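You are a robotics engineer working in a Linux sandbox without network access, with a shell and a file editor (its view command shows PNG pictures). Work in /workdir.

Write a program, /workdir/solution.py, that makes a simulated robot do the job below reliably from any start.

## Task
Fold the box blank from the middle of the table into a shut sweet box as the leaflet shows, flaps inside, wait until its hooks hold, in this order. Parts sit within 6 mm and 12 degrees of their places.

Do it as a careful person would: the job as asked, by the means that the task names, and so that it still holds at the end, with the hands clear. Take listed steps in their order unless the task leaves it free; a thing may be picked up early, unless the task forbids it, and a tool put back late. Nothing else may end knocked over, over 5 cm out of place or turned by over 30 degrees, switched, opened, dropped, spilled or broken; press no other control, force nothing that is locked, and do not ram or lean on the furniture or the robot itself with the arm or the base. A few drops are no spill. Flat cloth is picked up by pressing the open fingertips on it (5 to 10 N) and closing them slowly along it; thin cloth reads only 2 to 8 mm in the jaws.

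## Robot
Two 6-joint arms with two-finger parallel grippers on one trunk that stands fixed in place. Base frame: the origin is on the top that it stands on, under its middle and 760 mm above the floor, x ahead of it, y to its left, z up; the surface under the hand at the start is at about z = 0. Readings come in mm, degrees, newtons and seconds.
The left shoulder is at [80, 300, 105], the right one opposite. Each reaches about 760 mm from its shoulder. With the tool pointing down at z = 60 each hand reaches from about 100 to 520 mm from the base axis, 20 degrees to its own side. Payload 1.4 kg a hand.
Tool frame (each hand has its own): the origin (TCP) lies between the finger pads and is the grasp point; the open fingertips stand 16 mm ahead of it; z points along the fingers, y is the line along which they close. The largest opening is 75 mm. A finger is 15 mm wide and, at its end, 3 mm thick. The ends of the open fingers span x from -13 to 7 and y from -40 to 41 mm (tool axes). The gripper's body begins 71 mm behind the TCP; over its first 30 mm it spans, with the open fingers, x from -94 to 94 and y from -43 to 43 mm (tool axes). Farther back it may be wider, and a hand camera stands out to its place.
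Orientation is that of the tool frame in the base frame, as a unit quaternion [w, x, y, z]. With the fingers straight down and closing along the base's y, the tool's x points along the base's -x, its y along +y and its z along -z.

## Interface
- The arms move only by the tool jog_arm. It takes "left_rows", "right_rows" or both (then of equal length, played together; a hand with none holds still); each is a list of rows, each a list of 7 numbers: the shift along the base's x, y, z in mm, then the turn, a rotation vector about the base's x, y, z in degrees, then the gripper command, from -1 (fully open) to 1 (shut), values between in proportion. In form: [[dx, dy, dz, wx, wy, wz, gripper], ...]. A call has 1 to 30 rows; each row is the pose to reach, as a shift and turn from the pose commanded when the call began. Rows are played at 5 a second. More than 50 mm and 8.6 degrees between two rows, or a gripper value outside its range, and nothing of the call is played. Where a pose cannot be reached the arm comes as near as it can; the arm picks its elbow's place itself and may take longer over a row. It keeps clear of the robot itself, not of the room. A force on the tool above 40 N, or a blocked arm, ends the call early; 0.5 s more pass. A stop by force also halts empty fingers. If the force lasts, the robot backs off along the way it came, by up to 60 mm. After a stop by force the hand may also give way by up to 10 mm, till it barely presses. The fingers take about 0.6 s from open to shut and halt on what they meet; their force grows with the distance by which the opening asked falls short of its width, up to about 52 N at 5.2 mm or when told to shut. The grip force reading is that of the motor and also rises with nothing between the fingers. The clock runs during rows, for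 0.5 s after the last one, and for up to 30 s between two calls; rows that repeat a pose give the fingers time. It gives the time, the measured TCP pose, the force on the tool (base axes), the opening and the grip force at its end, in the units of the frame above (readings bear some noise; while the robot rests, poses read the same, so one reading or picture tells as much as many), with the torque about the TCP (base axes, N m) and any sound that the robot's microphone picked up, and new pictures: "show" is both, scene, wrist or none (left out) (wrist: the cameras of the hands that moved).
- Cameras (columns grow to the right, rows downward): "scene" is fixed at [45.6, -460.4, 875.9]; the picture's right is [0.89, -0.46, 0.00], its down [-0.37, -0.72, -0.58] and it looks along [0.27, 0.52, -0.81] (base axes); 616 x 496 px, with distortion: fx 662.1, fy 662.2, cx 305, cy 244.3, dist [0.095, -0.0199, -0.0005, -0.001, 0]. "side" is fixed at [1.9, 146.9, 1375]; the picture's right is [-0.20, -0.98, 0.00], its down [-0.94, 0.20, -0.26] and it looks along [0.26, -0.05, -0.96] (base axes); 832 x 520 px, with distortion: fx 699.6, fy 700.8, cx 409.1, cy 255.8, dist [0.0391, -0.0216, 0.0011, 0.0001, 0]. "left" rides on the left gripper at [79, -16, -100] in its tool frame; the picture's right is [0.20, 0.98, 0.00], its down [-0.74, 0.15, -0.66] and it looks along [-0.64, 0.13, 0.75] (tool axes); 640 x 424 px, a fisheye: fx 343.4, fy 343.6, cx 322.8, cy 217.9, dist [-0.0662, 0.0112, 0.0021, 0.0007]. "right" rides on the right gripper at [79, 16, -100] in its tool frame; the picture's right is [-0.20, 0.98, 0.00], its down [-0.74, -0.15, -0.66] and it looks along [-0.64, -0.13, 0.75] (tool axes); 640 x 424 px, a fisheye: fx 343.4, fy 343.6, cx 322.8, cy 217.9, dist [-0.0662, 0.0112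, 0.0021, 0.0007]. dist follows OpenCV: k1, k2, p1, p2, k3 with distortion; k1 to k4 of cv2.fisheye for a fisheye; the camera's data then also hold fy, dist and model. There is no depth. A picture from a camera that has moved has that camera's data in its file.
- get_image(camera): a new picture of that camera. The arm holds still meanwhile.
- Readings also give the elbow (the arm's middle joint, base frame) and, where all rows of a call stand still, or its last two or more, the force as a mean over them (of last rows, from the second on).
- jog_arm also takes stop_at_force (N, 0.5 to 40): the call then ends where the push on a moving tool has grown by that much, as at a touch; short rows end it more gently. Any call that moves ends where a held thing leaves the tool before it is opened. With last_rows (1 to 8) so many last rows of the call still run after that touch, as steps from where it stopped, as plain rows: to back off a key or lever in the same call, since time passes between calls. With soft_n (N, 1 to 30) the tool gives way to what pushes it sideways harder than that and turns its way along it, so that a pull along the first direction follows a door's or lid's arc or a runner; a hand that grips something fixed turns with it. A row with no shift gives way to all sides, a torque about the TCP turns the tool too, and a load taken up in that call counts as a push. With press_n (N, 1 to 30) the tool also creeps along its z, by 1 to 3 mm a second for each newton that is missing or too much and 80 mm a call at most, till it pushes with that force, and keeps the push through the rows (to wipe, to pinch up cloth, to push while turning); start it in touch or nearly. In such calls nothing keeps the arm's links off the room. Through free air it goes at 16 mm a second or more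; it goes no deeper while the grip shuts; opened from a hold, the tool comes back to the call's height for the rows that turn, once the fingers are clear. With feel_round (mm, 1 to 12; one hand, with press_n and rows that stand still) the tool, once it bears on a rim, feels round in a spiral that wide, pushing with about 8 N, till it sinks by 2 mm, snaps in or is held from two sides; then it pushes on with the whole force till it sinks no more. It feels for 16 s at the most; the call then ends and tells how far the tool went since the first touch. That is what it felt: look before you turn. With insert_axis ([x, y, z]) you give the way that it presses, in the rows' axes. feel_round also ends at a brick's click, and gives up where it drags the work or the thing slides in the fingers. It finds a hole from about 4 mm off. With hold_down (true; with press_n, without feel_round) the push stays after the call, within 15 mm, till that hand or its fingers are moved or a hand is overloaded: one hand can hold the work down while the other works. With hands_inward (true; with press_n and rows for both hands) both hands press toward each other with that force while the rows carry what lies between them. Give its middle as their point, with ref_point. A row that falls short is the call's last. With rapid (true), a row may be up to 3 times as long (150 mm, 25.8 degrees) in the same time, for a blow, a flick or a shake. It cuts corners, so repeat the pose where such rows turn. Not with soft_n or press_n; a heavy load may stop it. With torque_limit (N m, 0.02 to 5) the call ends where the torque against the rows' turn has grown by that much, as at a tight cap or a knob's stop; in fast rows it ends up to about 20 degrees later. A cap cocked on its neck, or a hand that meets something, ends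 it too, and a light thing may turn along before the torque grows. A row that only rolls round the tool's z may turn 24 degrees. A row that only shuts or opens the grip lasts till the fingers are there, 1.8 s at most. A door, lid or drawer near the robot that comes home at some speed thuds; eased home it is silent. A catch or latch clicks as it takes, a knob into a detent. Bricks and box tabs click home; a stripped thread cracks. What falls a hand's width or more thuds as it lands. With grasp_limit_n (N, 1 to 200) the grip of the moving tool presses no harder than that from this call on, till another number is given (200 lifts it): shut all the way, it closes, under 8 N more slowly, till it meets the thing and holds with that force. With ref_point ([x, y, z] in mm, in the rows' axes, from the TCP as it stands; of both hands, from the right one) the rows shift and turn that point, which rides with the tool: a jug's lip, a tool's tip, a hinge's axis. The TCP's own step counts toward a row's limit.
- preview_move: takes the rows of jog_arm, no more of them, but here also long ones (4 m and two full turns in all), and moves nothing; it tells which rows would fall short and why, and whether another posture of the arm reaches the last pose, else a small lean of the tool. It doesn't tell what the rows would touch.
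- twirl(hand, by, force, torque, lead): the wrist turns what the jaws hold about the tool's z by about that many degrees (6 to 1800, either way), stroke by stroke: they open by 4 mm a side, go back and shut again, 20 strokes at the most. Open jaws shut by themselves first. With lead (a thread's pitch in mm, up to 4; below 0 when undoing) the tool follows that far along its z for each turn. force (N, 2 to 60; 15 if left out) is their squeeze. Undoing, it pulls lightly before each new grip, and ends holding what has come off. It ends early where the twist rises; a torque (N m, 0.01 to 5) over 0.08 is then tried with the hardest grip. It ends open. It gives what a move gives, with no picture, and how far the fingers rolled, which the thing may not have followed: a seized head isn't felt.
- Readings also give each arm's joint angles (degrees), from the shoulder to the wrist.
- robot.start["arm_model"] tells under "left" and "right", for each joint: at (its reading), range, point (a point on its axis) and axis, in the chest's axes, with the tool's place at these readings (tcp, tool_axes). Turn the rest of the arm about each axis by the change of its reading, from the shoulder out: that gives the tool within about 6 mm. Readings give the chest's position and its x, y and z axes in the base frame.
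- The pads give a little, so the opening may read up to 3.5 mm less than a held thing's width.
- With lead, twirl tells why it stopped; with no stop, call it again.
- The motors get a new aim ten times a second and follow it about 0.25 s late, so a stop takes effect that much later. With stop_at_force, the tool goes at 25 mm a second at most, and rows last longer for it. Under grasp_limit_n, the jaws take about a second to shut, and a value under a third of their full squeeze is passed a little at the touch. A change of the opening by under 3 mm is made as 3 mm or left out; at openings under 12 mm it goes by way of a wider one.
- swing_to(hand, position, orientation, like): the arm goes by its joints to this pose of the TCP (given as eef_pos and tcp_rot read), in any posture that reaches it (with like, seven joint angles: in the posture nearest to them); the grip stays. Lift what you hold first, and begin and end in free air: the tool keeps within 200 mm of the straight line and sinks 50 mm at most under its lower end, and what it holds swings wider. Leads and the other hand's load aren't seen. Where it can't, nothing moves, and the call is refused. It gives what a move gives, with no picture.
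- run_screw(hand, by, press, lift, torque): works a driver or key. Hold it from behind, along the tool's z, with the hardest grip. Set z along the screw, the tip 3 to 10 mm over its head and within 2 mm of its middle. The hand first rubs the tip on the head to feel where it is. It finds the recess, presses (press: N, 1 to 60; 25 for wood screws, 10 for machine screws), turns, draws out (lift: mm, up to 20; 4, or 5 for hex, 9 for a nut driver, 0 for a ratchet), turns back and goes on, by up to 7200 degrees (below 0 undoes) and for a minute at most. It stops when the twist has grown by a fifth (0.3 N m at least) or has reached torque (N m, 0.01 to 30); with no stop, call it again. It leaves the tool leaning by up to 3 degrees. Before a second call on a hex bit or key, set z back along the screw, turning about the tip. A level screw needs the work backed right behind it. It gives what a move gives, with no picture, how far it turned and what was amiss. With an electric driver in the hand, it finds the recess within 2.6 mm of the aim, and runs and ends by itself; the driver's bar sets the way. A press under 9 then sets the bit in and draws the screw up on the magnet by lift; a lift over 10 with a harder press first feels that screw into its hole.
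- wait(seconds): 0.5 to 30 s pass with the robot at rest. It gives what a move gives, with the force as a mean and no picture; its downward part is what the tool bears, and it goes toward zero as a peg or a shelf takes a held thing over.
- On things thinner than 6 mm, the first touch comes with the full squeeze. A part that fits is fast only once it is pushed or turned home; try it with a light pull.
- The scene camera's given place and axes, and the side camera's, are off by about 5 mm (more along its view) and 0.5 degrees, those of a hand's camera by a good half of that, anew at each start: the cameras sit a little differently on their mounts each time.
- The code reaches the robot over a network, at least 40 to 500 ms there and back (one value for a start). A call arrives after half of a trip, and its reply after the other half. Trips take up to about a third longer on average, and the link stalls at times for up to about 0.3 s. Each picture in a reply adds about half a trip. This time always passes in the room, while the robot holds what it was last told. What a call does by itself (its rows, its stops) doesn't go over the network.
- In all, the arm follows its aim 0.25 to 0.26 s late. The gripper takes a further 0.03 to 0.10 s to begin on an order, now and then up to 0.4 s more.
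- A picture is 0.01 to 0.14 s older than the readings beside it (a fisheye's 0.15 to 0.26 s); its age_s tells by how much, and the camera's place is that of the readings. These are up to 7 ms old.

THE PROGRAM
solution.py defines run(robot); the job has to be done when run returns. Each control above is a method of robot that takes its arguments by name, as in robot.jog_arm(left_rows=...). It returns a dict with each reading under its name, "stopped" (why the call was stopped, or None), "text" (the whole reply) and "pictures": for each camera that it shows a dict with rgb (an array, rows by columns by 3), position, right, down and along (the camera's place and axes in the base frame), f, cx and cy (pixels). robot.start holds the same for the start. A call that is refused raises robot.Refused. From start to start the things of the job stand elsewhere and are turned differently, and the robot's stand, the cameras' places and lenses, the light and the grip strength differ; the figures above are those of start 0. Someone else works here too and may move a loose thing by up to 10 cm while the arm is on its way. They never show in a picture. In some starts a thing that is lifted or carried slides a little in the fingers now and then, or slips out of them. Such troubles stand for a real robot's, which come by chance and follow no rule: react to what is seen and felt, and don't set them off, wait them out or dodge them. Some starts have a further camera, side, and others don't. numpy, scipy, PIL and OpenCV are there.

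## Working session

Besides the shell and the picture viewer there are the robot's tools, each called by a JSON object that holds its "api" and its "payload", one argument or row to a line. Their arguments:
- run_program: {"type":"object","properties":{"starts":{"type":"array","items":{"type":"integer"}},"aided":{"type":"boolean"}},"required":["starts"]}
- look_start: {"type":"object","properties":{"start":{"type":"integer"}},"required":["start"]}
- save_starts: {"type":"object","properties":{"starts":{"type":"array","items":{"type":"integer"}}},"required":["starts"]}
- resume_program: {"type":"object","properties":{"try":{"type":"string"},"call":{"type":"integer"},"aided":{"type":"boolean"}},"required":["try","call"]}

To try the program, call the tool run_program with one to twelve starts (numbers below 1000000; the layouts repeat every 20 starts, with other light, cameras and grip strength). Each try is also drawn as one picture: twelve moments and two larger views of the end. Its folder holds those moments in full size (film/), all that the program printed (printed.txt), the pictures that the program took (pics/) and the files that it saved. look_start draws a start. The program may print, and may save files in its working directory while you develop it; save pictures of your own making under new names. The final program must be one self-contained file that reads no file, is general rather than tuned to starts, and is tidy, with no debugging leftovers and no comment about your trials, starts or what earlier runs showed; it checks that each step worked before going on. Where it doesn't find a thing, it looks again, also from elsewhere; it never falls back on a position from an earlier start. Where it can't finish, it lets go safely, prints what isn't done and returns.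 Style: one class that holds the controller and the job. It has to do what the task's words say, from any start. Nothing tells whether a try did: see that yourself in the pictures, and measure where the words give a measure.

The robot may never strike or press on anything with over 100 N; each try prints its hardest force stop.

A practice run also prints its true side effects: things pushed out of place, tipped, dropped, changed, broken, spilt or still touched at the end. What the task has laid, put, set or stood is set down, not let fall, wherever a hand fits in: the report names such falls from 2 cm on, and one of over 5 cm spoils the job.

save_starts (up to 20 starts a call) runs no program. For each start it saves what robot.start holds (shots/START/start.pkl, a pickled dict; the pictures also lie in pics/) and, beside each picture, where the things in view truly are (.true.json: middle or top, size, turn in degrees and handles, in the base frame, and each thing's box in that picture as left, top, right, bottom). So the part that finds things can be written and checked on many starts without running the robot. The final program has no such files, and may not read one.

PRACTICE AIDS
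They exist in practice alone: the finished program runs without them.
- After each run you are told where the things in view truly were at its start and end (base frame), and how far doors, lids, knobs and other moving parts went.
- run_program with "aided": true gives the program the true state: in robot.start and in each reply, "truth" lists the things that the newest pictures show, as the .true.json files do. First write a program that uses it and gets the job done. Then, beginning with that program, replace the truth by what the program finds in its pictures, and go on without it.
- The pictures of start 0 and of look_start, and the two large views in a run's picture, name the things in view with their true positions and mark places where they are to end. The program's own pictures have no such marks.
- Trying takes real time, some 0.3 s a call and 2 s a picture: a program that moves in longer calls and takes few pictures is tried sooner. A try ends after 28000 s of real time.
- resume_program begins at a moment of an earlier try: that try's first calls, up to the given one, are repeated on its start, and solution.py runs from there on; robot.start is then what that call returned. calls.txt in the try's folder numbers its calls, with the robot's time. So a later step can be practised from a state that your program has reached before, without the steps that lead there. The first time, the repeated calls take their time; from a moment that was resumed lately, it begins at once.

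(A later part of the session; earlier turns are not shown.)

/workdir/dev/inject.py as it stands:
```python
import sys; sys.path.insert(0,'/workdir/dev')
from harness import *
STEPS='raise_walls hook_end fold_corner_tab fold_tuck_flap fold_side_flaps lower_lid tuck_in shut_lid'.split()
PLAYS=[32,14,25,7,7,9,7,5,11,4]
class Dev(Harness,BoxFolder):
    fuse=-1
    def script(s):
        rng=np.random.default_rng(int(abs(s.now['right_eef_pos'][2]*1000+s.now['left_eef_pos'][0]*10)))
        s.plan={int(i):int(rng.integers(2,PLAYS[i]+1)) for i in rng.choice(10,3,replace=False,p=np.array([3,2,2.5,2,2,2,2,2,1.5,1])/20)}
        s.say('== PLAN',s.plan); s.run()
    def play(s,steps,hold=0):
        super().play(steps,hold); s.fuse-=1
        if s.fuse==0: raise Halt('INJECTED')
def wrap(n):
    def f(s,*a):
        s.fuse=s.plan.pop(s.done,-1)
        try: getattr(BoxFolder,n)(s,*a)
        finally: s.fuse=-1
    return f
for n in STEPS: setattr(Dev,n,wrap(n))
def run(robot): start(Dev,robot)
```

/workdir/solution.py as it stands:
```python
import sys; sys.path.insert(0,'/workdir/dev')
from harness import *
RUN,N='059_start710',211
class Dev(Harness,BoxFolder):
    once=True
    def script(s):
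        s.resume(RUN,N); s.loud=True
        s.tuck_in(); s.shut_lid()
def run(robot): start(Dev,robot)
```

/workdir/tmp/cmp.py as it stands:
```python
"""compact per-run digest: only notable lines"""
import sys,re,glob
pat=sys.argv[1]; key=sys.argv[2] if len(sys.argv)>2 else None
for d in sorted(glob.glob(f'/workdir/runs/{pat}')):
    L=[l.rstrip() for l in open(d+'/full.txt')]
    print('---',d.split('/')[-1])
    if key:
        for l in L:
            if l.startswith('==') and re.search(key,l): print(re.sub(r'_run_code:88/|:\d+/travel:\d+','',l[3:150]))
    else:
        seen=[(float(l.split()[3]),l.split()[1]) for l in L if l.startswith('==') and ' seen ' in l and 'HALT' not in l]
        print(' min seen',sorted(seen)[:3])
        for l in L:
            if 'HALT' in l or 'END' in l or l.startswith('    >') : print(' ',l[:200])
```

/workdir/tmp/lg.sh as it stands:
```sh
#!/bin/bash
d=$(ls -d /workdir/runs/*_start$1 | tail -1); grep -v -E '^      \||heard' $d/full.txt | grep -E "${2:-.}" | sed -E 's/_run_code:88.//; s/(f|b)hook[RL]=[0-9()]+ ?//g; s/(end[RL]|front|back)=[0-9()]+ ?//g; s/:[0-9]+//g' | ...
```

```bash
cd /workdir; cp dev/sol.py dev/sol_v9.py; ls runs/059_start712/ov | grep 203; grep -hE '^#(203|208) look' runs/059_start7*/full.txt | sed -E 's/(f|b)hook[RL]=[0-9()?]+ ?//g; s/(end[RL]|front|back)=[0-9()]+ ?//g' | cut -c28-260; python - <<'E'
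import cv2,numpy as np,glob
fs=sorted(glob.glob('/workdir/runs/059_start712/ov/203_*'))
cv2.imwrite('/workdir/tmp/m.png',np.hstack([cv2.imread(f) for f in fs]))
E
```

```text
203_0left.jpg
203_1right.jpg
 share 0.63 pose [  0.    0.3 -89.8 266.7  -2.8   1.1] true [271.0, -7.0, 1.0] lid=36(36) tuck=48(47) sideR=90(88) cornerR=91(88) sideL=89(88) cornerL=91(88) 1.5s
 share 0.62 pose [  0.1   0.2 -92.6 268.8 -11.3   1.2] true [279.0, -13.0, 1.0] lid=38(37) tuck=47(47) sideR=91(88) cornerR=91(88) sideL=89(88) cornerL=91(88) 1.8s
 share 0.64 pose [ -0.    0.2 -92.1 267.4  -6.5   1. ] true [254.0, -7.0, 1.0] lid=39(38) tuck=47(46) sideR=89(88) cornerR=91(88) sideL=89(88) cornerL=90(88) 1.4s
 share 0.63 pose [ -0.    0.2 -89.6 272.   -8.2   1.1] true [271.0, -9.0, 1.0] lid=34(34) tuck=46(46) sideR=90(88) cornerR=91(88) sideL=89(88) cornerL=91(88) 1.6s
 share 0.67 pose [ -0.    0.2 -92.6 281.7 -16.    1.1] true [280.0, -21.0, 1.0] lid=30(30) tuck=43(43) sideR=90(88) cornerR=91(88) sideL=89(88) cornerL=90(88) 1.5s
 share 0.66 pose [  0.    0.1 -90.7 278.6 -15.7   1.2] true [284.0, -17.0, 1.0] lid=28(27) tuck=42(43) sideR=88(88) cornerR=90(88) sideL=56(88) cornerL=90(88) 1.4s
 share 0.67 pose [  0.1   0.2 -94.9 268.   -9.8   1.1] true [256.0, -7.0, 1.0] lid=28(28) tuck=42(42) sideR=90(88) cornerR=91(88) sideL=89(88) cornerL=90(88) 1.6s
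 share 0.65 pose [ -0.    0.2 -93.3 274.7  -2.7   1.1] true [273.0, -3.0, 1.0] lid=33(32) tuck=47(46) sideR=90(88) cornerR=91(88) sideL=89(88) cornerL=91(88) 1.7s
```

View /workdir/tmp/m.png

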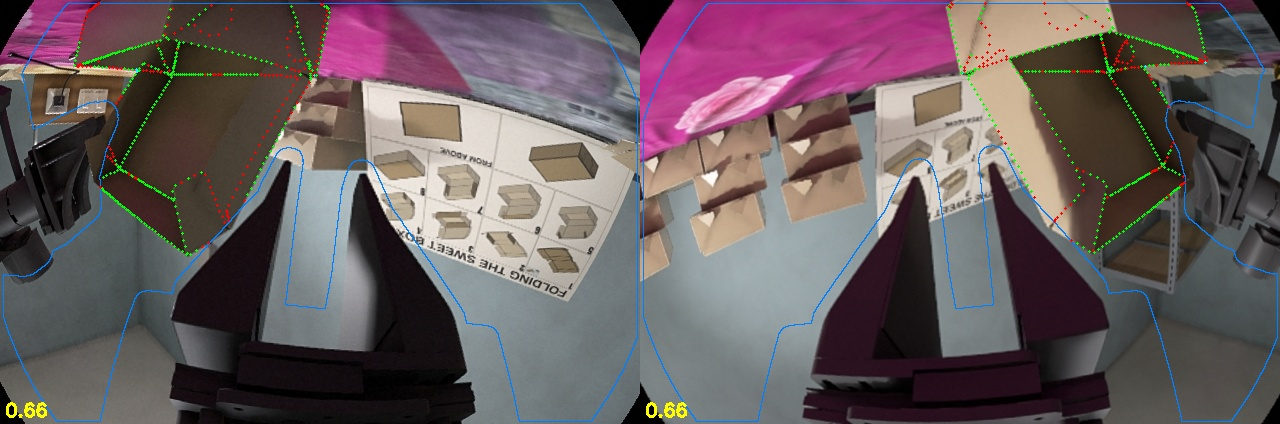

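```bash
cd /workdir; sed -i 's/PLAYS=\[32,14,25,7,7,9,7,5,11,4\]/PLAYS=[32,14,25,7,7,7,7,5,13,4]/; s/p=np.array(\[3,2,2.5,2,2,2,2,2,1.5,1\])\/20/p=np.array([1.5,1,1.5,2,2,2,4,2,3,1])\/20/' dev/inject.py; grep -E 'PLAYS=|s.plan=' dev/inject.py; cp dev/inject.py solution.py; sed -i "s/l.startswith('    >') :/l.startswith('    >') and 'heard' not in l:/" tmp/cmp.py
```

```text
PLAYS=[32,14,25,7,7,7,7,5,13,4]
        s.plan={int(i):int(rng.integers(2,PLAYS[i]+1)) for i in rng.choice(10,3,replace=False,p=np.array([1.5,1,1.5,2,2,2,4,2,3,1])/20)}
```

{"api": "run_program", "payload": {
  "starts": [801,804,807,813,816,819],
  "aided": true
}}

```text
start 801: the program ran to its end; ended at 691 s after 319 calls; force stops 0; side effects: none; picture: runs/063_start801/film.png
truly, at the start (base frame, mm): box blank middle [290.0, -60.0, 1.0], turned -81.0 degrees; far front hook tab middle [426.0, 292.0, 26.0], turned to 20.0 degrees (shut 90.0, open 0.0); front wall middle [342.0, 358.0, 20.0], turned to 13.0 degrees (shut 90.0, open 0.0); far end wall middle [478.0, 346.0, 25.0], turned to 22.0 degrees (shut 90.0, open 0.0); near lid corner tab middle [343.0, 349.0, 3.0], turned to 0.0 degrees (shut 90.0, open 0.0); near lid corner tab middle [334.0, 345.0, 2.0], turned to 0.0 degrees (shut 90.0, open 0.0); box blank middle [392.0, 418.0, 16.0], turned -130.0 degrees; near lid corner tab middle [300.0, 342.0, 1.0], turned to 0.0 degrees (shut 90.0, open 0.0); far lid corner tab middle [359.0, 174.0, 14.0], turned to 16.0 degrees (shut 90.0, open 0.0); front wall middle [322.0, 412.0, 14.0], turned to -0.0 degrees (shut 90.0, open 0.0); far back hook tab middle [523.0, 408.0, 23.0], turned to 22.0 degrees (shut 90.0, open 0.0); mobile phone middle [311.0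, -428.0, 5.0], turned -93.0 degrees; near lid side flap middle [603.0, -311.0, 139.0], turned to 88.7 degrees (shut 90.0, open 0.0); far lid side flap middle [558.0, -161.0, 137.0], turned to 88.7 degrees (shut 90.0, open 0.0); box blank middle [377.0, 469.0, 15.0], turned -134.0 degrees; near front hook tab middle [264.0, 428.0, 30.0], turned to 36.0 degrees (shut 90.0, open 0.0)
truly, at the end (base frame, mm): box blank middle [273.0, 1.0, 1.0], turned -179.0 degrees; far front hook tab middle [426.0, 292.0, 26.0], turned to 20.0 degrees (shut 90.0, open 0.0); front wall middle [342.0, 358.0, 20.0], turned to 13.0 degrees (shut 90.0, open 0.0); far front hook tab middle [355.0, 350.0, 12.0], turned to -0.0 degrees (shut 90.0, open 0.0); far end wall middle [478.0, 346.0, 25.0], turned to 22.0 degrees (shut 90.0, open 0.0); near lid corner tab middle [343.0, 349.0, 3.0], turned to 0.0 degrees (shut 90.0, open 0.0); box blank middle [392.0, 418.0, 16.0], turned -130.0 degrees; near lid corner tab middle [337.0, 360.0, 4.0], turned to 0.0 degrees (shut 90.0, open 0.0); near lid corner tab middle [334.0, 345.0, 2.0], turned to 0.0 degrees (shut 90.0, open 0.0); near lid corner tab middle [300.0, 342.0, 1.0], turned to 0.0 degrees (shut 90.0, open 0.0); box blank middle [377.0, 469.0, 15.0], turned -134.0 degrees; near front hook tab middle [264.0, 428.0, 30.0], turned to 36.0 degrees (shut 90.0, open 0.0); far back hook tab middle [523.0, 408.0, 23.0], turned to 22.0 degrees (shut 90.0, open 0.0); mobile phone middle [311.0, -428.0, 5.0], turned -93.0 degrees; front wall middle [283.0, 431.0, 12.0], turned to -0.1 degrees (shut 90.0, open 0.0); back wall middle [443.0, 478.0, 17.0], turned to -0.7 degrees (shut 90.0, open 0.0)
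truly, parts that move: far front hook tab turns from 90 (shut) to 0 (open) degrees: 20 at the start, 1.2 to 90.5 on the way, 88.9 at the end; front wall turns from 90 (shut) to 0 (open) degrees: 13 at the start, 13 to 13 on the way, 13 at the end; far end wall turns from 90 (shut) to 0 (open) degrees: 22 at the start, 22 to 91.3 on the way, 22 at the end; near lid corner tab turns from 90 (shut) to 0 (open) degrees: 0 at the start, 0 to 0 on the way, 0 at the end; near lid corner tab turns from 90 (shut) to 0 (open) degrees: 0 at the start, 0 to 0 on the way, 0 at the end; near lid corner tab turns from 90 (shut) to 0 (open) degrees: 0 at the start, 0 to 0 on the way, 0 at the end; far lid corner tab turns from 90 (shut) to 0 (open) degrees: 16 at the start, 14.9 to 116.8 on the way, 89 at the end; front wall turns from 90 (shut) to 0 (open) degrees: -0 at the start, -0 to -0 on the way, -0 at the end
Could not hook the right end: INJECTED.
Could not fold the side flaps: INJECTED.
Could not tuck the lid in: INJECTED.
The box is folded and shut.

start 804: the program ran to its end; ended at 994 s after 482 calls; force stops 0; side effects: none; picture: runs/063_start804/film.png
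truly, at the start (base frame, mm): box blank middle [290.0, -110.0, 1.0], turned -81.0 degrees; far front hook tab middle [426.0, 242.0, 26.0], turned to 20.0 degrees (shut 90.0, open 0.0); front wall middle [342.0, 308.0, 20.0], turned to 13.0 degrees (shut 90.0, open 0.0); far front hook tab middle [355.0, 300.0, 12.0], turned to -0.0 degrees (shut 90.0, open 0.0); far end wall middle [478.0, 296.0, 25.0], turned to 22.0 degrees (shut 90.0, open 0.0); box blank middle [392.0, 368.0, 16.0], turned -130.0 degrees; near lid corner tab middle [343.0, 299.0, 3.0], turned to 0.0 degrees (shut 90.0, open 0.0); near lid corner tab middle [337.0, 310.0, 4.0], turned to 0.0 degrees (shut 90.0, open 0.0); near lid corner tab middle [334.0, 295.0, 2.0], turned to 0.0 degrees (shut 90.0, open 0.0); front wall middle [322.0, 362.0, 14.0], turned to -0.0 degrees (shut 90.0, open 0.0); near lid corner tab middle [300.0, 292.0, 1.0], turned to 0.0 degrees (shut 90.0, open 0.0); box blank middle [377.0, 419.0, 15.0], turned -134.0 degrees; far front hook tab middle [406.0, -159.0, 20.0], turned to 10.0 degrees (shut 90.0, open 0.0); far back hook tab middle [523.0, 358.0, 23.0], turned to 22.0 degrees (shut 90.0, open 0.0); back wall middle [443.0, 428.0, 17.0], turned to -0.7 degrees (shut 90.0, open 0.0); far lid side flap middle [558.0, -211.0, 137.0], turned to 88.7 degrees (shut 90.0, open 0.0)
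truly, at the end (base frame, mm): box blank middle [282.0, -11.0, 1.0], turned -124.0 degrees; box blank middle [392.0, 368.0, 16.0], turned -130.0 degrees; front wall middle [342.0, 308.0, 20.0], turned to 13.0 degrees (shut 90.0, open 0.0); far front hook tab middle [355.0, 300.0, 12.0], turned to -0.0 degrees (shut 90.0, open 0.0); front wall middle [322.0, 362.0, 14.0], turned to -0.0 degrees (shut 90.0, open 0.0); box blank middle [377.0, 419.0, 15.0], turned -134.0 degrees; far end wall middle [478.0, 296.0, 25.0], turned to 22.0 degrees (shut 90.0, open 0.0); near lid corner tab middle [337.0, 310.0, 4.0], turned to 0.0 degrees (shut 90.0, open 0.0); near lid corner tab middle [343.0, 299.0, 3.0], turned to 0.0 degrees (shut 90.0, open 0.0); far front hook tab middle [426.0, 242.0, 26.0], turned to 20.0 degrees (shut 90.0, open 0.0); back wall middle [443.0, 428.0, 17.0], turned to -0.7 degrees (shut 90.0, open 0.0); near lid corner tab middle [334.0, 295.0, 2.0], turned to 0.0 degrees (shut 90.0, open 0.0); near end wall middle [308.0, 438.0, 29.0], turned to 32.0 degrees (shut 90.0, open 0.0); near front hook tab middle [264.0, 378.0, 30.0], turned to 36.0 degrees (shut 90.0, open 0.0); front wall middle [283.0, 381.0, 12.0], turned to -0.1 degrees (shut 90.0, open 0.0); far lid side flap middle [558.0, -211.0, 137.0], turned to 88.7 degrees (shut 90.0, open 0.0)
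truly, parts that move: far front hook tab turns from 90 (shut) to 0 (open) degrees: 20 at the start, 20 to 20 on the way, 20 at the end; front wall turns from 90 (shut) to 0 (open) degrees: 13 at the start, 13 to 13 on the way, 13 at the end; far front hook tab turns from 90 (shut) to 0 (open) degrees: -0 at the start, -0 to -0 on the way, -0 at the end; far end wall turns from 90 (shut) to 0 (open) degrees: 22 at the start, 22 to 90.1 on the way, 22 at the end; near lid corner tab turns from 90 (shut) to 0 (open) degrees: 0 at the start, 0 to 0 on the way, 0 at the end; near lid corner tab turns from 90 (shut) to 0 (open) degrees: 0 at the start, 0 to 0 on the way, 0 at the end; near lid corner tab turns from 90 (shut) to 0 (open) degrees: 0 at the start, 0 to 0 on the way, 0 at the end; front wall turns from 90 (shut) to 0 (open) degrees: -0 at the start, -0 to -0 on the way, -0 at the end
Could not fold the tuck flap: INJECTED.
Could not fold the side flaps: INJECTED.
Could not tuck the lid in: INJECTED.
Could not shut the lid: the crease "tuck" is seen at 54 degrees only.
Could not shut the lid: the crease "tuck" is seen at 57 degrees only.
Could not shut the lid: the crease "tuck" is seen at 55 degrees only.
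The box is folded and shut.

start 807: the program ran to its end; ended at 742 s after 370 calls; force stops 0; side effects: none; picture: runs/063_start807/film.png
truly, at the start (base frame, mm): box blank middle [290.0, -10.0, 1.0], turned -81.0 degrees; far front hook tab middle [426.0, 342.0, 26.0], turned to 20.0 degrees (shut 90.0, open 0.0); far lid corner tab middle [359.0, 224.0, 14.0], turned to 16.0 degrees (shut 90.0, open 0.0); far front hook tab middle [355.0, 400.0, 12.0], turned to -0.0 degrees (shut 90.0, open 0.0); front wall middle [342.0, 408.0, 20.0], turned to 13.0 degrees (shut 90.0, open 0.0); far end wall middle [478.0, 396.0, 25.0], turned to 22.0 degrees (shut 90.0, open 0.0); near lid corner tab middle [343.0, 399.0, 3.0], turned to 0.0 degrees (shut 90.0, open 0.0); mobile phone middle [311.0, -378.0, 5.0], turned -93.0 degrees; near lid corner tab middle [334.0, 395.0, 2.0], turned to 0.0 degrees (shut 90.0, open 0.0); near lid corner tab middle [337.0, 410.0, 4.0], turned to 0.0 degrees (shut 90.0, open 0.0); far lid side flap middle [367.0, 161.0, 11.0], turned to 33.9 degrees (shut 90.0, open 0.0); near lid corner tab middle [300.0, 392.0, 1.0], turned to 0.0 degrees (shut 90.0, open 0.0); box blank middle [392.0, 468.0, 16.0], turned -130.0 degrees; tuck flap middle [256.0, 210.0, 9.0], turned to 34.0 degrees (shut 90.0, open 0.0); near lid side flap middle [603.0, -261.0, 139.0], turned to 88.7 degrees (shut 90.0, open 0.0); front wall middle [322.0, 462.0, 14.0], turned to -0.0 degrees (shut 90.0, open 0.0)
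truly, at the end (base frame, mm): box blank middle [269.0, -25.0, 1.0], turned -175.0 degrees; far front hook tab middle [426.0, 342.0, 26.0], turned to 20.0 degrees (shut 90.0, open 0.0); front wall middle [342.0, 408.0, 20.0], turned to 13.0 degrees (shut 90.0, open 0.0); far front hook tab middle [355.0, 400.0, 12.0], turned to -0.0 degrees (shut 90.0, open 0.0); near lid corner tab middle [343.0, 399.0, 3.0], turned to 0.0 degrees (shut 90.0, open 0.0); far end wall middle [478.0, 396.0, 25.0], turned to 22.0 degrees (shut 90.0, open 0.0); near lid corner tab middle [334.0, 395.0, 2.0], turned to 0.0 degrees (shut 90.0, open 0.0); near lid corner tab middle [337.0, 410.0, 4.0], turned to 0.0 degrees (shut 90.0, open 0.0); mobile phone middle [311.0, -378.0, 5.0], turned -93.0 degrees; near lid corner tab middle [300.0, 392.0, 1.0], turned to 0.0 degrees (shut 90.0, open 0.0); phone side key middle [326.0, -417.0, 5.0], slid to -0.0 (shut 0.0, open 1.0); box blank middle [392.0, 468.0, 16.0], turned -130.0 degrees; front wall middle [322.0, 462.0, 14.0], turned to -0.0 degrees (shut 90.0, open 0.0); near lid side flap middle [603.0, -261.0, 139.0], turned to 88.7 degrees (shut 90.0, open 0.0); far back hook tab middle [523.0, 458.0, 23.0], turned to 22.0 degrees (shut 90.0, open 0.0); near front hook tab middle [264.0, 478.0, 30.0], turned to 36.0 degrees (shut 90.0, open 0.0)
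truly, parts that move: far front hook tab turns from 90 (shut) to 0 (open) degrees: 20 at the start, 20 to 20 on the way, 20 at the end; far lid corner tab turns from 90 (shut) to 0 (open) degrees: 16 at the start, 15.1 to 117.2 on the way, 89 at the end; far front hook tab turns from 90 (shut) to 0 (open) degrees: -0 at the start, -0 to -0 on the way, -0 at the end; front wall turns from 90 (shut) to 0 (open) degrees: 13 at the start, 13 to 13 on the way, 13 at the end; far end wall turns from 90 (shut) to 0 (open) degrees: 22 at the start, 22 to 90.4 on the way, 22 at the end; near lid corner tab turns from 90 (shut) to 0 (open) degrees: 0 at the start, 0 to 0 on the way, 0 at the end; near lid corner tab turns from 90 (shut) to 0 (open) degrees: 0 at the start, 0 to 0 on the way, 0 at the end; near lid corner tab turns from 90 (shut) to 0 (open) degrees: 0 at the start, 0 to 0 on the way, 0 at the end
Could not fold the right corner tab: INJECTED.
Could not fold the side flaps: INJECTED.
Could not fold the side flaps: the crease "lid" is seen at 10 degrees only.
Could not lower the lid: INJECTED.
The box is folded and shut.

start 813: the program ran to its end; ended at 583 s after 300 calls; force stops 0; side effects: none; picture: runs/063_start813/film.png
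truly, at the start (base frame, mm): box blank middle [290.0, -110.0, 1.0], turned -81.0 degrees; far front hook tab middle [426.0, 242.0, 26.0], turned to 20.0 degrees (shut 90.0, open 0.0); front wall middle [342.0, 308.0, 20.0], turned to 13.0 degrees (shut 90.0, open 0.0); far end wall middle [478.0, 296.0, 25.0], turned to 22.0 degrees (shut 90.0, open 0.0); box blank middle [392.0, 368.0, 16.0], turned -130.0 degrees; near lid corner tab middle [334.0, 295.0, 2.0], turned to 0.0 degrees (shut 90.0, open 0.0); front wall middle [322.0, 362.0, 14.0], turned to -0.0 degrees (shut 90.0, open 0.0); near lid corner tab middle [300.0, 292.0, 1.0], turned to 0.0 degrees (shut 90.0, open 0.0); box blank middle [377.0, 419.0, 15.0], turned -134.0 degrees; far back hook tab middle [523.0, 358.0, 23.0], turned to 22.0 degrees (shut 90.0, open 0.0); far front hook tab middle [406.0, -159.0, 20.0], turned to 10.0 degrees (shut 90.0, open 0.0); back wall middle [443.0, 428.0, 17.0], turned to -0.7 degrees (shut 90.0, open 0.0); far lid side flap middle [558.0, -211.0, 137.0], turned to 88.7 degrees (shut 90.0, open 0.0); front wall middle [283.0, 381.0, 12.0], turned to -0.1 degrees (shut 90.0, open 0.0); near front hook tab middle [264.0, 378.0, 30.0], turned to 36.0 degrees (shut 90.0, open 0.0); box blank middle [344.0, 432.0, 14.0], turned -140.0 degrees
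truly, at the end (base frame, mm): box blank middle [265.0, -12.0, 1.0], turned 177.0 degrees; box blank middle [392.0, 368.0, 16.0], turned -130.0 degrees; front wall middle [342.0, 308.0, 20.0], turned to 13.0 degrees (shut 90.0, open 0.0); far front hook tab middle [355.0, 300.0, 12.0], turned to -0.0 degrees (shut 90.0, open 0.0); far end wall middle [478.0, 296.0, 25.0], turned to 22.0 degrees (shut 90.0, open 0.0); far front hook tab middle [426.0, 242.0, 26.0], turned to 20.0 degrees (shut 90.0, open 0.0); near lid corner tab middle [337.0, 310.0, 4.0], turned to 0.0 degrees (shut 90.0, open 0.0); near lid corner tab middle [343.0, 299.0, 3.0], turned to 0.0 degrees (shut 90.0, open 0.0); box blank middle [377.0, 419.0, 15.0], turned -134.0 degrees; near lid corner tab middle [334.0, 295.0, 2.0], turned to 0.0 degrees (shut 90.0, open 0.0); back wall middle [443.0, 428.0, 17.0], turned to -0.7 degrees (shut 90.0, open 0.0); near lid corner tab middle [300.0, 292.0, 1.0], turned to 0.0 degrees (shut 90.0, open 0.0); far back hook tab middle [523.0, 358.0, 23.0], turned to 22.0 degrees (shut 90.0, open 0.0); near front hook tab middle [264.0, 378.0, 30.0], turned to 36.0 degrees (shut 90.0, open 0.0); front wall middle [283.0, 381.0, 12.0], turned to -0.1 degrees (shut 90.0, open 0.0); near end wall middle [308.0, 438.0, 29.0], turned to 32.0 degrees (shut 90.0, open 0.0)
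truly, parts that move: far front hook tab turns from 90 (shut) to 0 (open) degrees: 20 at the start, 20 to 20 on the way, 20 at the end; front wall turns from 90 (shut) to 0 (open) degrees: 13 at the start, 13 to 13 on the way, 13 at the end; far end wall turns from 90 (shut) to 0 (open) degrees: 22 at the start, 22 to 90.5 on the way, 22 at the end; near lid corner tab turns from 90 (shut) to 0 (open) degrees: 0 at the start, 0 to 0 on the way, 0 at the end; front wall turns from 90 (shut) to 0 (open) degrees: -0 at the start, -0 to -0 on the way, -0 at the end; near lid corner tab turns from 90 (shut) to 0 (open) degrees: 0 at the start, 0 to 0 on the way, 0 at the end; far back hook tab turns from 90 (shut) to 0 (open) degrees: 22 at the start, 0.5 to 90.6 on the way, 22 at the end; far front hook tab turns from 90 (shut) to 0 (open) degrees: 10 at the start, 10 to 10 on the way, 10 at the end
Could not fold the tuck flap: INJECTED.
Could not lower the lid: INJECTED.
Could not tuck the lid in: INJECTED.
The box is folded and shut.

start 816: the program ran to its end; ended at 677 s after 338 calls; force stops 0; side effects: none; picture: runs/063_start816/film.png
truly, at the start (base frame, mm): box blank middle [340.0, -10.0, 1.0], turned -81.0 degrees; far lid corner tab middle [409.0, 224.0, 14.0], turned to 16.0 degrees (shut 90.0, open 0.0); far front hook tab middle [476.0, 342.0, 26.0], turned to 20.0 degrees (shut 90.0, open 0.0); mobile phone middle [361.0, -378.0, 5.0], turned -93.0 degrees; front wall middle [392.0, 408.0, 20.0], turned to 13.0 degrees (shut 90.0, open 0.0); far front hook tab middle [405.0, 400.0, 12.0], turned to -0.0 degrees (shut 90.0, open 0.0); near lid corner tab middle [384.0, 395.0, 2.0], turned to 0.0 degrees (shut 90.0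, open 0.0); near lid corner tab middle [393.0, 399.0, 3.0], turned to 0.0 degrees (shut 90.0, open 0.0); near lid corner tab middle [350.0, 392.0, 1.0], turned to 0.0 degrees (shut 90.0, open 0.0); near lid corner tab middle [387.0, 410.0, 4.0], turned to 0.0 degrees (shut 90.0, open 0.0); tuck flap middle [306.0, 210.0, 9.0], turned to 34.0 degrees (shut 90.0, open 0.0); far lid side flap middle [417.0, 161.0, 11.0], turned to 33.9 degrees (shut 90.0, open 0.0); far end wall middle [528.0, 396.0, 25.0], turned to 22.0 degrees (shut 90.0, open 0.0); front wall middle [372.0, 462.0, 14.0], turned to -0.0 degrees (shut 90.0, open 0.0); box blank middle [442.0, 468.0, 16.0], turned -130.0 degrees; lid middle [316.0, 145.0, 1.0], turned to 1.0 degrees (shut 90.0, open 0.0)
truly, at the end (base frame, mm): box blank middle [272.0, -18.0, 1.0], turned -179.0 degrees; front wall middle [392.0, 408.0, 20.0], turned to 13.0 degrees (shut 90.0, open 0.0); far front hook tab middle [476.0, 342.0, 26.0], turned to 20.0 degrees (shut 90.0, open 0.0); mobile phone middle [361.0, -378.0, 5.0], turned -93.0 degrees; near lid corner tab middle [384.0, 395.0, 2.0], turned to 0.0 degrees (shut 90.0, open 0.0); near lid corner tab middle [393.0, 399.0, 3.0], turned to 0.0 degrees (shut 90.0, open 0.0); near lid corner tab middle [350.0, 392.0, 1.0], turned to 0.0 degrees (shut 90.0, open 0.0); front wall middle [372.0, 462.0, 14.0], turned to -0.0 degrees (shut 90.0, open 0.0); far end wall middle [528.0, 396.0, 25.0], turned to 22.0 degrees (shut 90.0, open 0.0); box blank middle [442.0, 468.0, 16.0], turned -130.0 degrees; near front hook tab middle [314.0, 478.0, 30.0], turned to 36.0 degrees (shut 90.0, open 0.0); front wall middle [333.0, 481.0, 12.0], turned to -0.1 degrees (shut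 90.0, open 0.0); tuck flap middle [321.0, 478.0, 2.0], turned to 0.0 degrees (shut 90.0, open 0.0); tuck flap middle [302.0, 484.0, 1.0], turned to 0.0 degrees (shut 90.0, open 0.0); box blank middle [427.0, 519.0, 15.0], turned -134.0 degrees; near end wall middle [358.0, 538.0, 29.0], turned to 32.0 degrees (shut 90.0, open 0.0)
truly, parts that move: far lid corner tab turns from 90 (shut) to 0 (open) degrees: 16 at the start, 14.8 to 117.1 on the way, 89 at the end; far front hook tab turns from 90 (shut) to 0 (open) degrees: 20 at the start, 20 to 20 on the way, 20 at the end; front wall turns from 90 (shut) to 0 (open) degrees: 13 at the start, 13 to 13 on the way, 13 at the end; far front hook tab turns from 90 (shut) to 0 (open) degrees: -0 at the start, -0 to -0 on the way, -0 at the end; near lid corner tab turns from 90 (shut) to 0 (open) degrees: 0 at the start, 0 to 0 on the way, 0 at the end; near lid corner tab turns from 90 (shut) to 0 (open) degrees: 0 at the start, 0 to 0 on the way, 0 at the end; near lid corner tab turns from 90 (shut) to 0 (open) degrees: 0 at the start, 0 to 0 on the way, 0 at the end; near lid corner tab turns from 90 (shut) to 0 (open) degrees: 0 at the start, 0 to 0 on the way, 0 at the end
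Could not hook the left end: INJECTED.
Could not fold the left corner tab: INJECTED.
Could not lower the lid: INJECTED.
The box is folded and shut.

start 819: the program ran to its end; ended at 743 s after 379 calls; force stops 0; side effects: none; picture: runs/063_start819/film.png
truly, at the start (base frame, mm): box blank middle [290.0, -10.0, 1.0], turned -81.0 degrees; far front hook tab middle [426.0, 342.0, 26.0], turned to 20.0 degrees (shut 90.0, open 0.0); far lid corner tab middle [359.0, 224.0, 14.0], turned to 16.0 degrees (shut 90.0, open 0.0); far front hook tab middle [355.0, 400.0, 12.0], turned to -0.0 degrees (shut 90.0, open 0.0); front wall middle [342.0, 408.0, 20.0], turned to 13.0 degrees (shut 90.0, open 0.0); far end wall middle [478.0, 396.0, 25.0], turned to 22.0 degrees (shut 90.0, open 0.0); near lid corner tab middle [343.0, 399.0, 3.0], turned to 0.0 degrees (shut 90.0, open 0.0); mobile phone middle [311.0, -378.0, 5.0], turned -93.0 degrees; near lid corner tab middle [334.0, 395.0, 2.0], turned to 0.0 degrees (shut 90.0, open 0.0); near lid corner tab middle [337.0, 410.0, 4.0], turned to 0.0 degrees (shut 90.0, open 0.0); far lid side flap middle [367.0, 161.0, 11.0], turned to 33.9 degrees (shut 90.0, open 0.0); near lid corner tab middle [300.0, 392.0, 1.0], turned to 0.0 degrees (shut 90.0, open 0.0); tuck flap middle [256.0, 210.0, 9.0], turned to 34.0 degrees (shut 90.0, open 0.0); box blank middle [392.0, 468.0, 16.0], turned -130.0 degrees; near lid side flap middle [603.0, -261.0, 139.0], turned to 88.7 degrees (shut 90.0, open 0.0); front wall middle [322.0, 462.0, 14.0], turned to -0.0 degrees (shut 90.0, open 0.0)
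truly, at the end (base frame, mm): box blank middle [260.0, -9.0, 1.0], turned -179.0 degrees; far front hook tab middle [426.0, 342.0, 26.0], turned to 20.0 degrees (shut 90.0, open 0.0); far front hook tab middle [355.0, 400.0, 12.0], turned to -0.0 degrees (shut 90.0, open 0.0); front wall middle [342.0, 408.0, 20.0], turned to 13.0 degrees (shut 90.0, open 0.0); far end wall middle [478.0, 396.0, 25.0], turned to 22.0 degrees (shut 90.0, open 0.0); near lid corner tab middle [343.0, 399.0, 3.0], turned to 0.0 degrees (shut 90.0, open 0.0); near lid corner tab middle [334.0, 395.0, 2.0], turned to 0.0 degrees (shut 90.0, open 0.0); near lid corner tab middle [337.0, 410.0, 4.0], turned to 0.0 degrees (shut 90.0, open 0.0); mobile phone middle [311.0, -378.0, 5.0], turned -93.0 degrees; near lid corner tab middle [300.0, 392.0, 1.0], turned to 0.0 degrees (shut 90.0, open 0.0); phone side key middle [326.0, -417.0, 5.0], slid to -0.0 (shut 0.0, open 1.0); box blank middle [392.0, 468.0, 16.0], turned -130.0 degrees; front wall middle [322.0, 462.0, 14.0], turned to -0.0 degrees (shut 90.0, open 0.0); near lid side flap middle [603.0, -261.0, 139.0], turned to 88.7 degrees (shut 90.0, open 0.0); far back hook tab middle [523.0, 458.0, 23.0], turned to 22.0 degrees (shut 90.0, open 0.0); near front hook tab middle [264.0, 478.0, 30.0], turned to 36.0 degrees (shut 90.0, open 0.0)
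truly, parts that move: far front hook tab turns from 90 (shut) to 0 (open) degrees: 20 at the start, 20 to 20 on the way, 20 at the end; far lid corner tab turns from 90 (shut) to 0 (open) degrees: 16 at the start, 15.1 to 115.8 on the way, 89 at the end; far front hook tab turns from 90 (shut) to 0 (open) degrees: -0 at the start, -0 to -0 on the way, -0 at the end; front wall turns from 90 (shut) to 0 (open) degrees: 13 at the start, 13 to 13 on the way, 13 at the end; far end wall turns from 90 (shut) to 0 (open) degrees: 22 at the start, 22 to 90 on the way, 22 at the end; near lid corner tab turns from 90 (shut) to 0 (open) degrees: 0 at the start, 0 to 0 on the way, 0 at the end; near lid corner tab turns from 90 (shut) to 0 (open) degrees: 0 at the start, 0 to 0 on the way, 0 at the end; near lid corner tab turns from 90 (shut) to 0 (open) degrees: 0 at the start, 0 to 0 on the way, 0 at the end
Could not hook the left end: INJECTED.
Could not fold the tuck flap: INJECTED.
Could not tuck the lid in: INJECTED.
Could not tuck the lid in: the crease "lid" is seen at 73 degrees only.
The box is folded and shut.
```

```bash
cd /workdir; python tmp/cmp.py '063*' 'END' | cut -c1-150; echo; tmp/lg.sh 804 '^== ' | awk '/HALT step 6/{f=1} f' | grep -vE 'overlook|park' | cut -c1-150 | head -75
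```

```text
--- 063_start801
END cornerR=89 cornerL=89 sideL=89 tuck=85 lid=93 bhookL=88 back=90 sideR=89 fhookR=89 endL=90 front=89 fhookL=89 bhookR=89 endR=90
--- 063_start804
END fhookR=20 cornerL=89 sideL=89 bhookL=89 tuck=82 lid=96 back=90 front=90 endL=90 sideR=89 cornerR=89 endR=90 fhookL=89 bhookR=89
--- 063_start807
END cornerR=89 sideR=89 tuck=85 cornerL=89 sideL=89 lid=93 bhookL=88 back=90 endL=90 bhookR=89 fhookL=89 front=89 fhookR=89 endR=90
--- 063_start813
END fhookR=20 cornerL=89 tuck=84 sideL=89 lid=93 bhookL=88 back=90 front=89 cornerR=89 sideR=89 endL=90 fhookL=89 bhookR=89 endR=90
--- 063_start816
END cornerR=89 tuck=84 sideR=89 lid=94 cornerL=89 sideL=89 bhookL=88 back=90 endL=90 bhookR=89 front=89 fhookR=89 fhookL=89 endR=90
--- 063_start819
END cornerR=89 sideR=89 tuck=84 cornerL=89 sideL=89 lid=93 bhookL=88 back=90 endL=90 bhookR=89 fhookL=89 front=89 fhookR=89 endR=90

== #240 HALT step 6: INJECTED
== #241 t=477 withdraw/withdraw 272 -6 1 y-89 t0 
== #242 t=479 withdraw/let_go 272 -6 1 y-89 t0 
== #243 t=481 withdraw/withdraw 272 -6 1 y-89 t0 
== #244 t=483 withdraw/let_go 272 -6 1 y-89 t0 
== #260   seen 0.76 find/recognise 
== #260 FOUND done=6 [-90.2 268.1 -12.7]
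== #261 t=523 fold_side_flaps/travel 272 -6 1 y-89 t0 
== #262 t=527 fold_side_flaps/travel 272 -6 1 y-89 t0 
== #265   seen 0.81 f/fold_side_flaps 
== #266 t=537 f/fold_side_flaps 272 -6 1 y-89 t0 
== #267 t=542 f/fold_side_flaps 273 -6 1 y-88 t0 sideL=98 sideR=103 cornerR=104 cornerL=99 tuck=45
== #270   seen 0.72 look_between_fingers/look_between_fingers sideR=95(102) cornerR=95(104)
== #271 t=549 f/fold_side_flaps 273 -6 1 y-88 t0 
== #272 t=553 f/fold_side_flaps 273 -7 1 y-88 t0 sideL=95 sideR=98 cornerR=99 cornerL=95 lid=38 tuck=49
== #273 t=556 f/fold_side_flaps 273 -6 1 y-88 t0 cornerR=88 cornerL=88 sideR=88 sideL=88 lid=34
== #276   seen 0.64 f/fold_side_flaps 
== #277 t=561 lower_lid/travel 273 -6 1 y-88 t0 
== #278 t=566 f/lower_lid 273 -6 1 y-88 t0 lid=58
== #279 t=568 f/lower_lid 273 -6 1 y-88 t0 
== #280 t=569 measure_lid/travel 273 -6 1 y-88 t0 
== #284   seen 0.84 lower_lid/measure_lid 
== #285 t=578 tuck_in/travel 273 -6 1 y-88 t0 
== #286 t=580 f/tuck_in 273 -6 1 y-88 t0 
== #287 t=582 bend_tuck_flap/travel 273 -6 1 y-88 t0 
== #288 t=585 tuck_in/bend_tuck_flap 273 -6 1 y-88 t0 tuck=98
== #289 t=587 tuck_in/bend_tuck_flap 273 -6 1 y-88 t0 tuck=56
== #290 t=589 tuck_in/travel 273 -6 1 y-88 t0 lid=56
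== #291 t=591 f/tuck_in 273 -6 1 y-88 t0 
== #292 t=594 f/tuck_in 271 -6 2 y-88 t1 tuck=102
== #293 t=596 f/tuck_in 272 -6 1 y-88 t0 lid=76
== #293 HALT step 8: INJECTED
== #294 t=598 withdraw/withdraw 272 -6 1 y-88 t0 
== #295 t=600 withdraw/let_go 283 2 41 y-76 t29 tuck=88 lid=88
== #296 t=602 withdraw/withdraw 290 3 39 y-62 t33 
== #297 t=604 withdraw/let_go 289 -9 1 y-33 t0 lid=86 tuck=91
== #313   seen 0.74 find/recognise sideL=78(89) tuck=54(91) sideR=95(89)
== #313 FOUND done=8 [-34.8 284.3 -17.4]
== #314 t=640 tuck_in/travel 289 -9 1 y-33 t0 
== #315 t=642 f/tuck_in 289 -9 1 y-33 t0 
== #316 t=647 tuck_in/travel 289 -9 1 y-33 t0 
== #317 t=649 f/tuck_in 289 -9 1 y-33 t0 
== #318 t=652 f/tuck_in 289 -7 1 y-33 t0 tuck=100 
== #319 t=653 f/tuck_in 288 -10 6 y-33 t6 
== #320 t=655 f/tuck_in 287 -10 1 y-33 t0 tuck=91
== #321 t=657 f/tuck_in 287 -10 1 y-33 t0 
== #322 t=658 measure_lid/travel 287 -10 1 y-33 t0 
== #326   seen 0.86 tuck_in/measure_lid tuck=100(91)
== #327 t=664 shut_lid/travel 287 -10 1 y-33 t0 
== #328 t=668 f/shut_lid 287 -10 1 y-33 t0 tuck=85 lid=93
== #329 t=670 f/shut_lid 287 -10 1 y-33 t0 
== #341   seen 0.84 f/shut_lid tuck=54(85) sideR=84(89) sideL=78(89)
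== #341 HALT step 9: the crease "tuck" is seen at 54 degrees only
== #342 t=698 withdraw/withdraw 287 -10 1 y-33 t0 
== #343 t=700 withdraw/withdraw 287 -10 1 y-33 t0 
== #359   seen 0.84 find/recognise sideL=80(89) cornerR=82(89) tuck=53(85)
== #359 FOUND done=8 [-34.8 282.5 -17.8]
== #360 t=736 tuck_in/travel 287 -10 1 y-33 t0 
== #361 t=738 f/tuck_in 287 -10 1 y-33 t0 
== #362 t=744 tuck_in/travel 287 -10 1 y-33 t0 
== #363 t=745 f/tuck_in 287 -10 1 y-33 t0 
== #364 t=748 f/tuck_in 289 -6 1 y-33 t0 
== #365 t=750 f/tuck_in 284 -13 12 y-33 t11 tuck=87
== #366 t=752 f/tuck_in 285 -10 1 y-33 t0 tuck=84
== #367 t=753 f/tuck_in 285 -10 1 y-33 t0 
== #368 t=755 measure_lid/travel 285 -10 1 y-33 t0 
== #372   seen 0.87 tuck_in/measure_lid tuck=99(84)
== #373 t=760 shut_lid/travel 285 -10 1 y-33 t0 
== #374 t=764 f/shut_lid 285 -10 1 y-33 t0 
== #375 t=766 f/shut_lid 285 -10 1 y-33 t0 
== #387   seen 0.86 f/shut_lid tuck=57(84) sideR=83(89) sideL=79(89)
== #387 HALT step 9: the crease "tuck" is seen at 57 degrees only
== #388 t=794 withdraw/withdraw 285 -10 1 y-33 t0 
== #389 t=795 withdraw/withdraw 285 -10 1 y-33 t0 
== #405   seen 0.85 find/recognise sideL=80(89) cornerR=82(89) tuck=54(84) sideR=83(89) cornerL=95(89)
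```

```bash
cd /workdir; echo 807; tmp/lg.sh 807 '^== ' | awk '/HALT step 6/{f=1} /lower_lid/{f=0} f' | grep -vE 'overlook|park|travel' | cut -c4-140 | head -40; echo 819; tmp/lg.sh 819 '^== ' | awk '/FOUND done=5/{g=1} g&&/tuck_in/{f=1} /shut_lid/{f=0} f' | grep -vE 'overlook|park|travel' | cut -c4-140 | head -45
```

```text
807
#218 HALT step 6: INJECTED
#219 t=416 withdraw/withdraw 273 -4 1 y-93 t0 
#220 t=418 withdraw/let_go 273 -4 1 y-93 t0 
#221 t=420 withdraw/withdraw 273 -4 1 y-93 t0 
#222 t=422 withdraw/let_go 273 -4 1 y-93 t0 
#238   seen 0.77 find/recognise 
#238 FOUND done=6 [-93.4 279.6  -7.2]
#242   seen 0.58 carry_along/take 
#243 t=471 carry_along/take 273 -4 1 y-93 t0 
#244 t=473 carry_along/take 275 -4 1 y-92 t0 
#245 t=474 carry_along/swing 275 -4 1 y-92 t0 
#246 t=475 bring_home/carry_along 266 -13 1 y-89 t0 
#247 t=475 carry_along/swing 266 -13 1 y-89 t0 
#248 t=478 carry_along/let_go 266 -13 1 y-89 t0 
#250   seen 0.54 bring_home/carry_along 
#260   seen 0.80 bring_home 
#265   seen 0.72 f/fold_side_flaps 
#266 t=505 f/fold_side_flaps 266 -13 1 y-89 t0 
#267 t=510 f/fold_side_flaps 268 -15 1 y-89 t0 sideL=97 sideR=104 cornerR=105 cornerL=97 lid=-3
#270   seen 0.72 look_between_fingers/look_between_fingers sideR=93(104) cornerR=94(105)
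#271 t=516 f/fold_side_flaps 269 -15 1 y-89 t1 sideL=99 cornerL=99
#272 t=520 f/fold_side_flaps 268 -20 1 y-88 t0 sideL=56 sideR=61 cornerR=64 cornerL=59 lid=8
#273 t=522 f/fold_side_flaps 268 -20 1 y-88 t0 
#276   seen 0.61 f/fold_side_flaps sideR=87(61) sideL=84(56) cornerR=90(63) cornerL=90(59) tuck=55(45)
#276 HALT step 6: the crease "lid" is seen at 10 degrees only
#277 t=527 withdraw/withdraw 268 -20 1 y-88 t0 
#278 t=529 withdraw/let_go 268 -20 1 y-88 t0 
#279 t=530 withdraw/withdraw 268 -20 1 y-88 t0 
#280 t=532 withdraw/let_go 268 -20 1 y-88 t0 
#296   seen 0.77 find/recognise 
#296 FOUND done=6 [-88.1 274.2 -22.3]
#301   seen 0.72 f/fold_side_flaps 
#302 t=592 f/fold_side_flaps 268 -20 1 y-88 t0 
#303 t=596 f/fold_side_flaps 268 -22 1 y-87 t0 sideL=96 sideR=100 cornerR=102 cornerL=100 tuck=45
#306   seen 0.72 look_between_fingers/look_between_fingers cornerR=94(102)
#307 t=603 f/fold_side_flaps 269 -24 1 y-87 t0 
#308 t=606 f/fold_side_flaps 269 -24 1 y-86 t0 sideL=94 sideR=94 cornerR=96 cornerL=94 lid=36
#309 t=608 f/fold_side_flaps 269 -24 1 y-86 t0 cornerR=88 cornerL=88 sideL=88 sideR=88 lid=34
#312   seen 0.70 f/fold_side_flaps 
819
#289 t=553 f/tuck_in 272 -9 1 y-90 t0 
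#291 t=557 tuck_in/bend_tuck_flap 274 -9 1 y-90 t0 tuck=98
#292 t=560 tuck_in/bend_tuck_flap 274 -9 1 y-90 t0 tuck=55
#293 HALT step 8: INJECTED
#294 t=563 withdraw/withdraw 260 -8 1 y-90 t0 
#295 t=565 withdraw/let_go 260 -8 1 y-90 t0 
#296 t=567 withdraw/withdraw 260 -8 1 y-90 t0 
#297 t=569 withdraw/let_go 260 -8 1 y-90 t0 
#313   seen 0.82 find/recognise 
#313 FOUND done=8 [-90.2 260.8 -10.6]
#315 t=608 f/tuck_in 260 -8 1 y-90 t0 
#317 t=617 tuck_in/bend_tuck_flap 260 -7 1 y-90 t0 tuck=88 lid=52
#318 t=620 tuck_in/bend_tuck_flap 260 -7 1 y-90 t0 tuck=55
#320 t=623 f/tuck_in 260 -7 1 y-90 t0 tuck=57
#321 t=626 f/tuck_in 257 -8 2 y-90 t1 tuck=102 lid=54
#322 t=628 f/tuck_in 258 -8 1 y-90 t0 lid=72
#323 t=630 f/tuck_in 259 -9 1 y-90 t0 tuck=65
#324 t=632 f/tuck_in 259 -9 1 y-90 t0 
#329   seen 0.83 tuck_in/measure_lid tuck=69(63)
#329 HALT step 8: the crease "lid" is seen at 73 degrees only
#330 t=639 withdraw/withdraw 259 -9 1 y-90 t0 
#331 t=640 withdraw/withdraw 259 -9 1 y-90 t0 
#332 t=643 withdraw/let_go 259 -9 1 y-90 t0 
#348   seen 0.81 find/recognise sideR=69(88) sideL=71(88)
#348 FOUND done=8 [-89.9 259.3 -11.6]
#350 t=682 f/tuck_in 259 -9 1 y-90 t0 
#352 t=688 f/tuck_in 259 -9 1 y-90 t0 
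#353 t=690 f/tuck_in 260 -8 1 y-90 t0 tuck=102 lid=76
#354 t=692 f/tuck_in 260 -8 1 y-90 t0 lid=79
#355 t=694 f/tuck_in 260 -9 1 y-89 t0 tuck=94
#356 t=695 f/tuck_in 260 -9 1 y-89 t0 
#361   seen 0.71 tuck_in/measure_lid 
```

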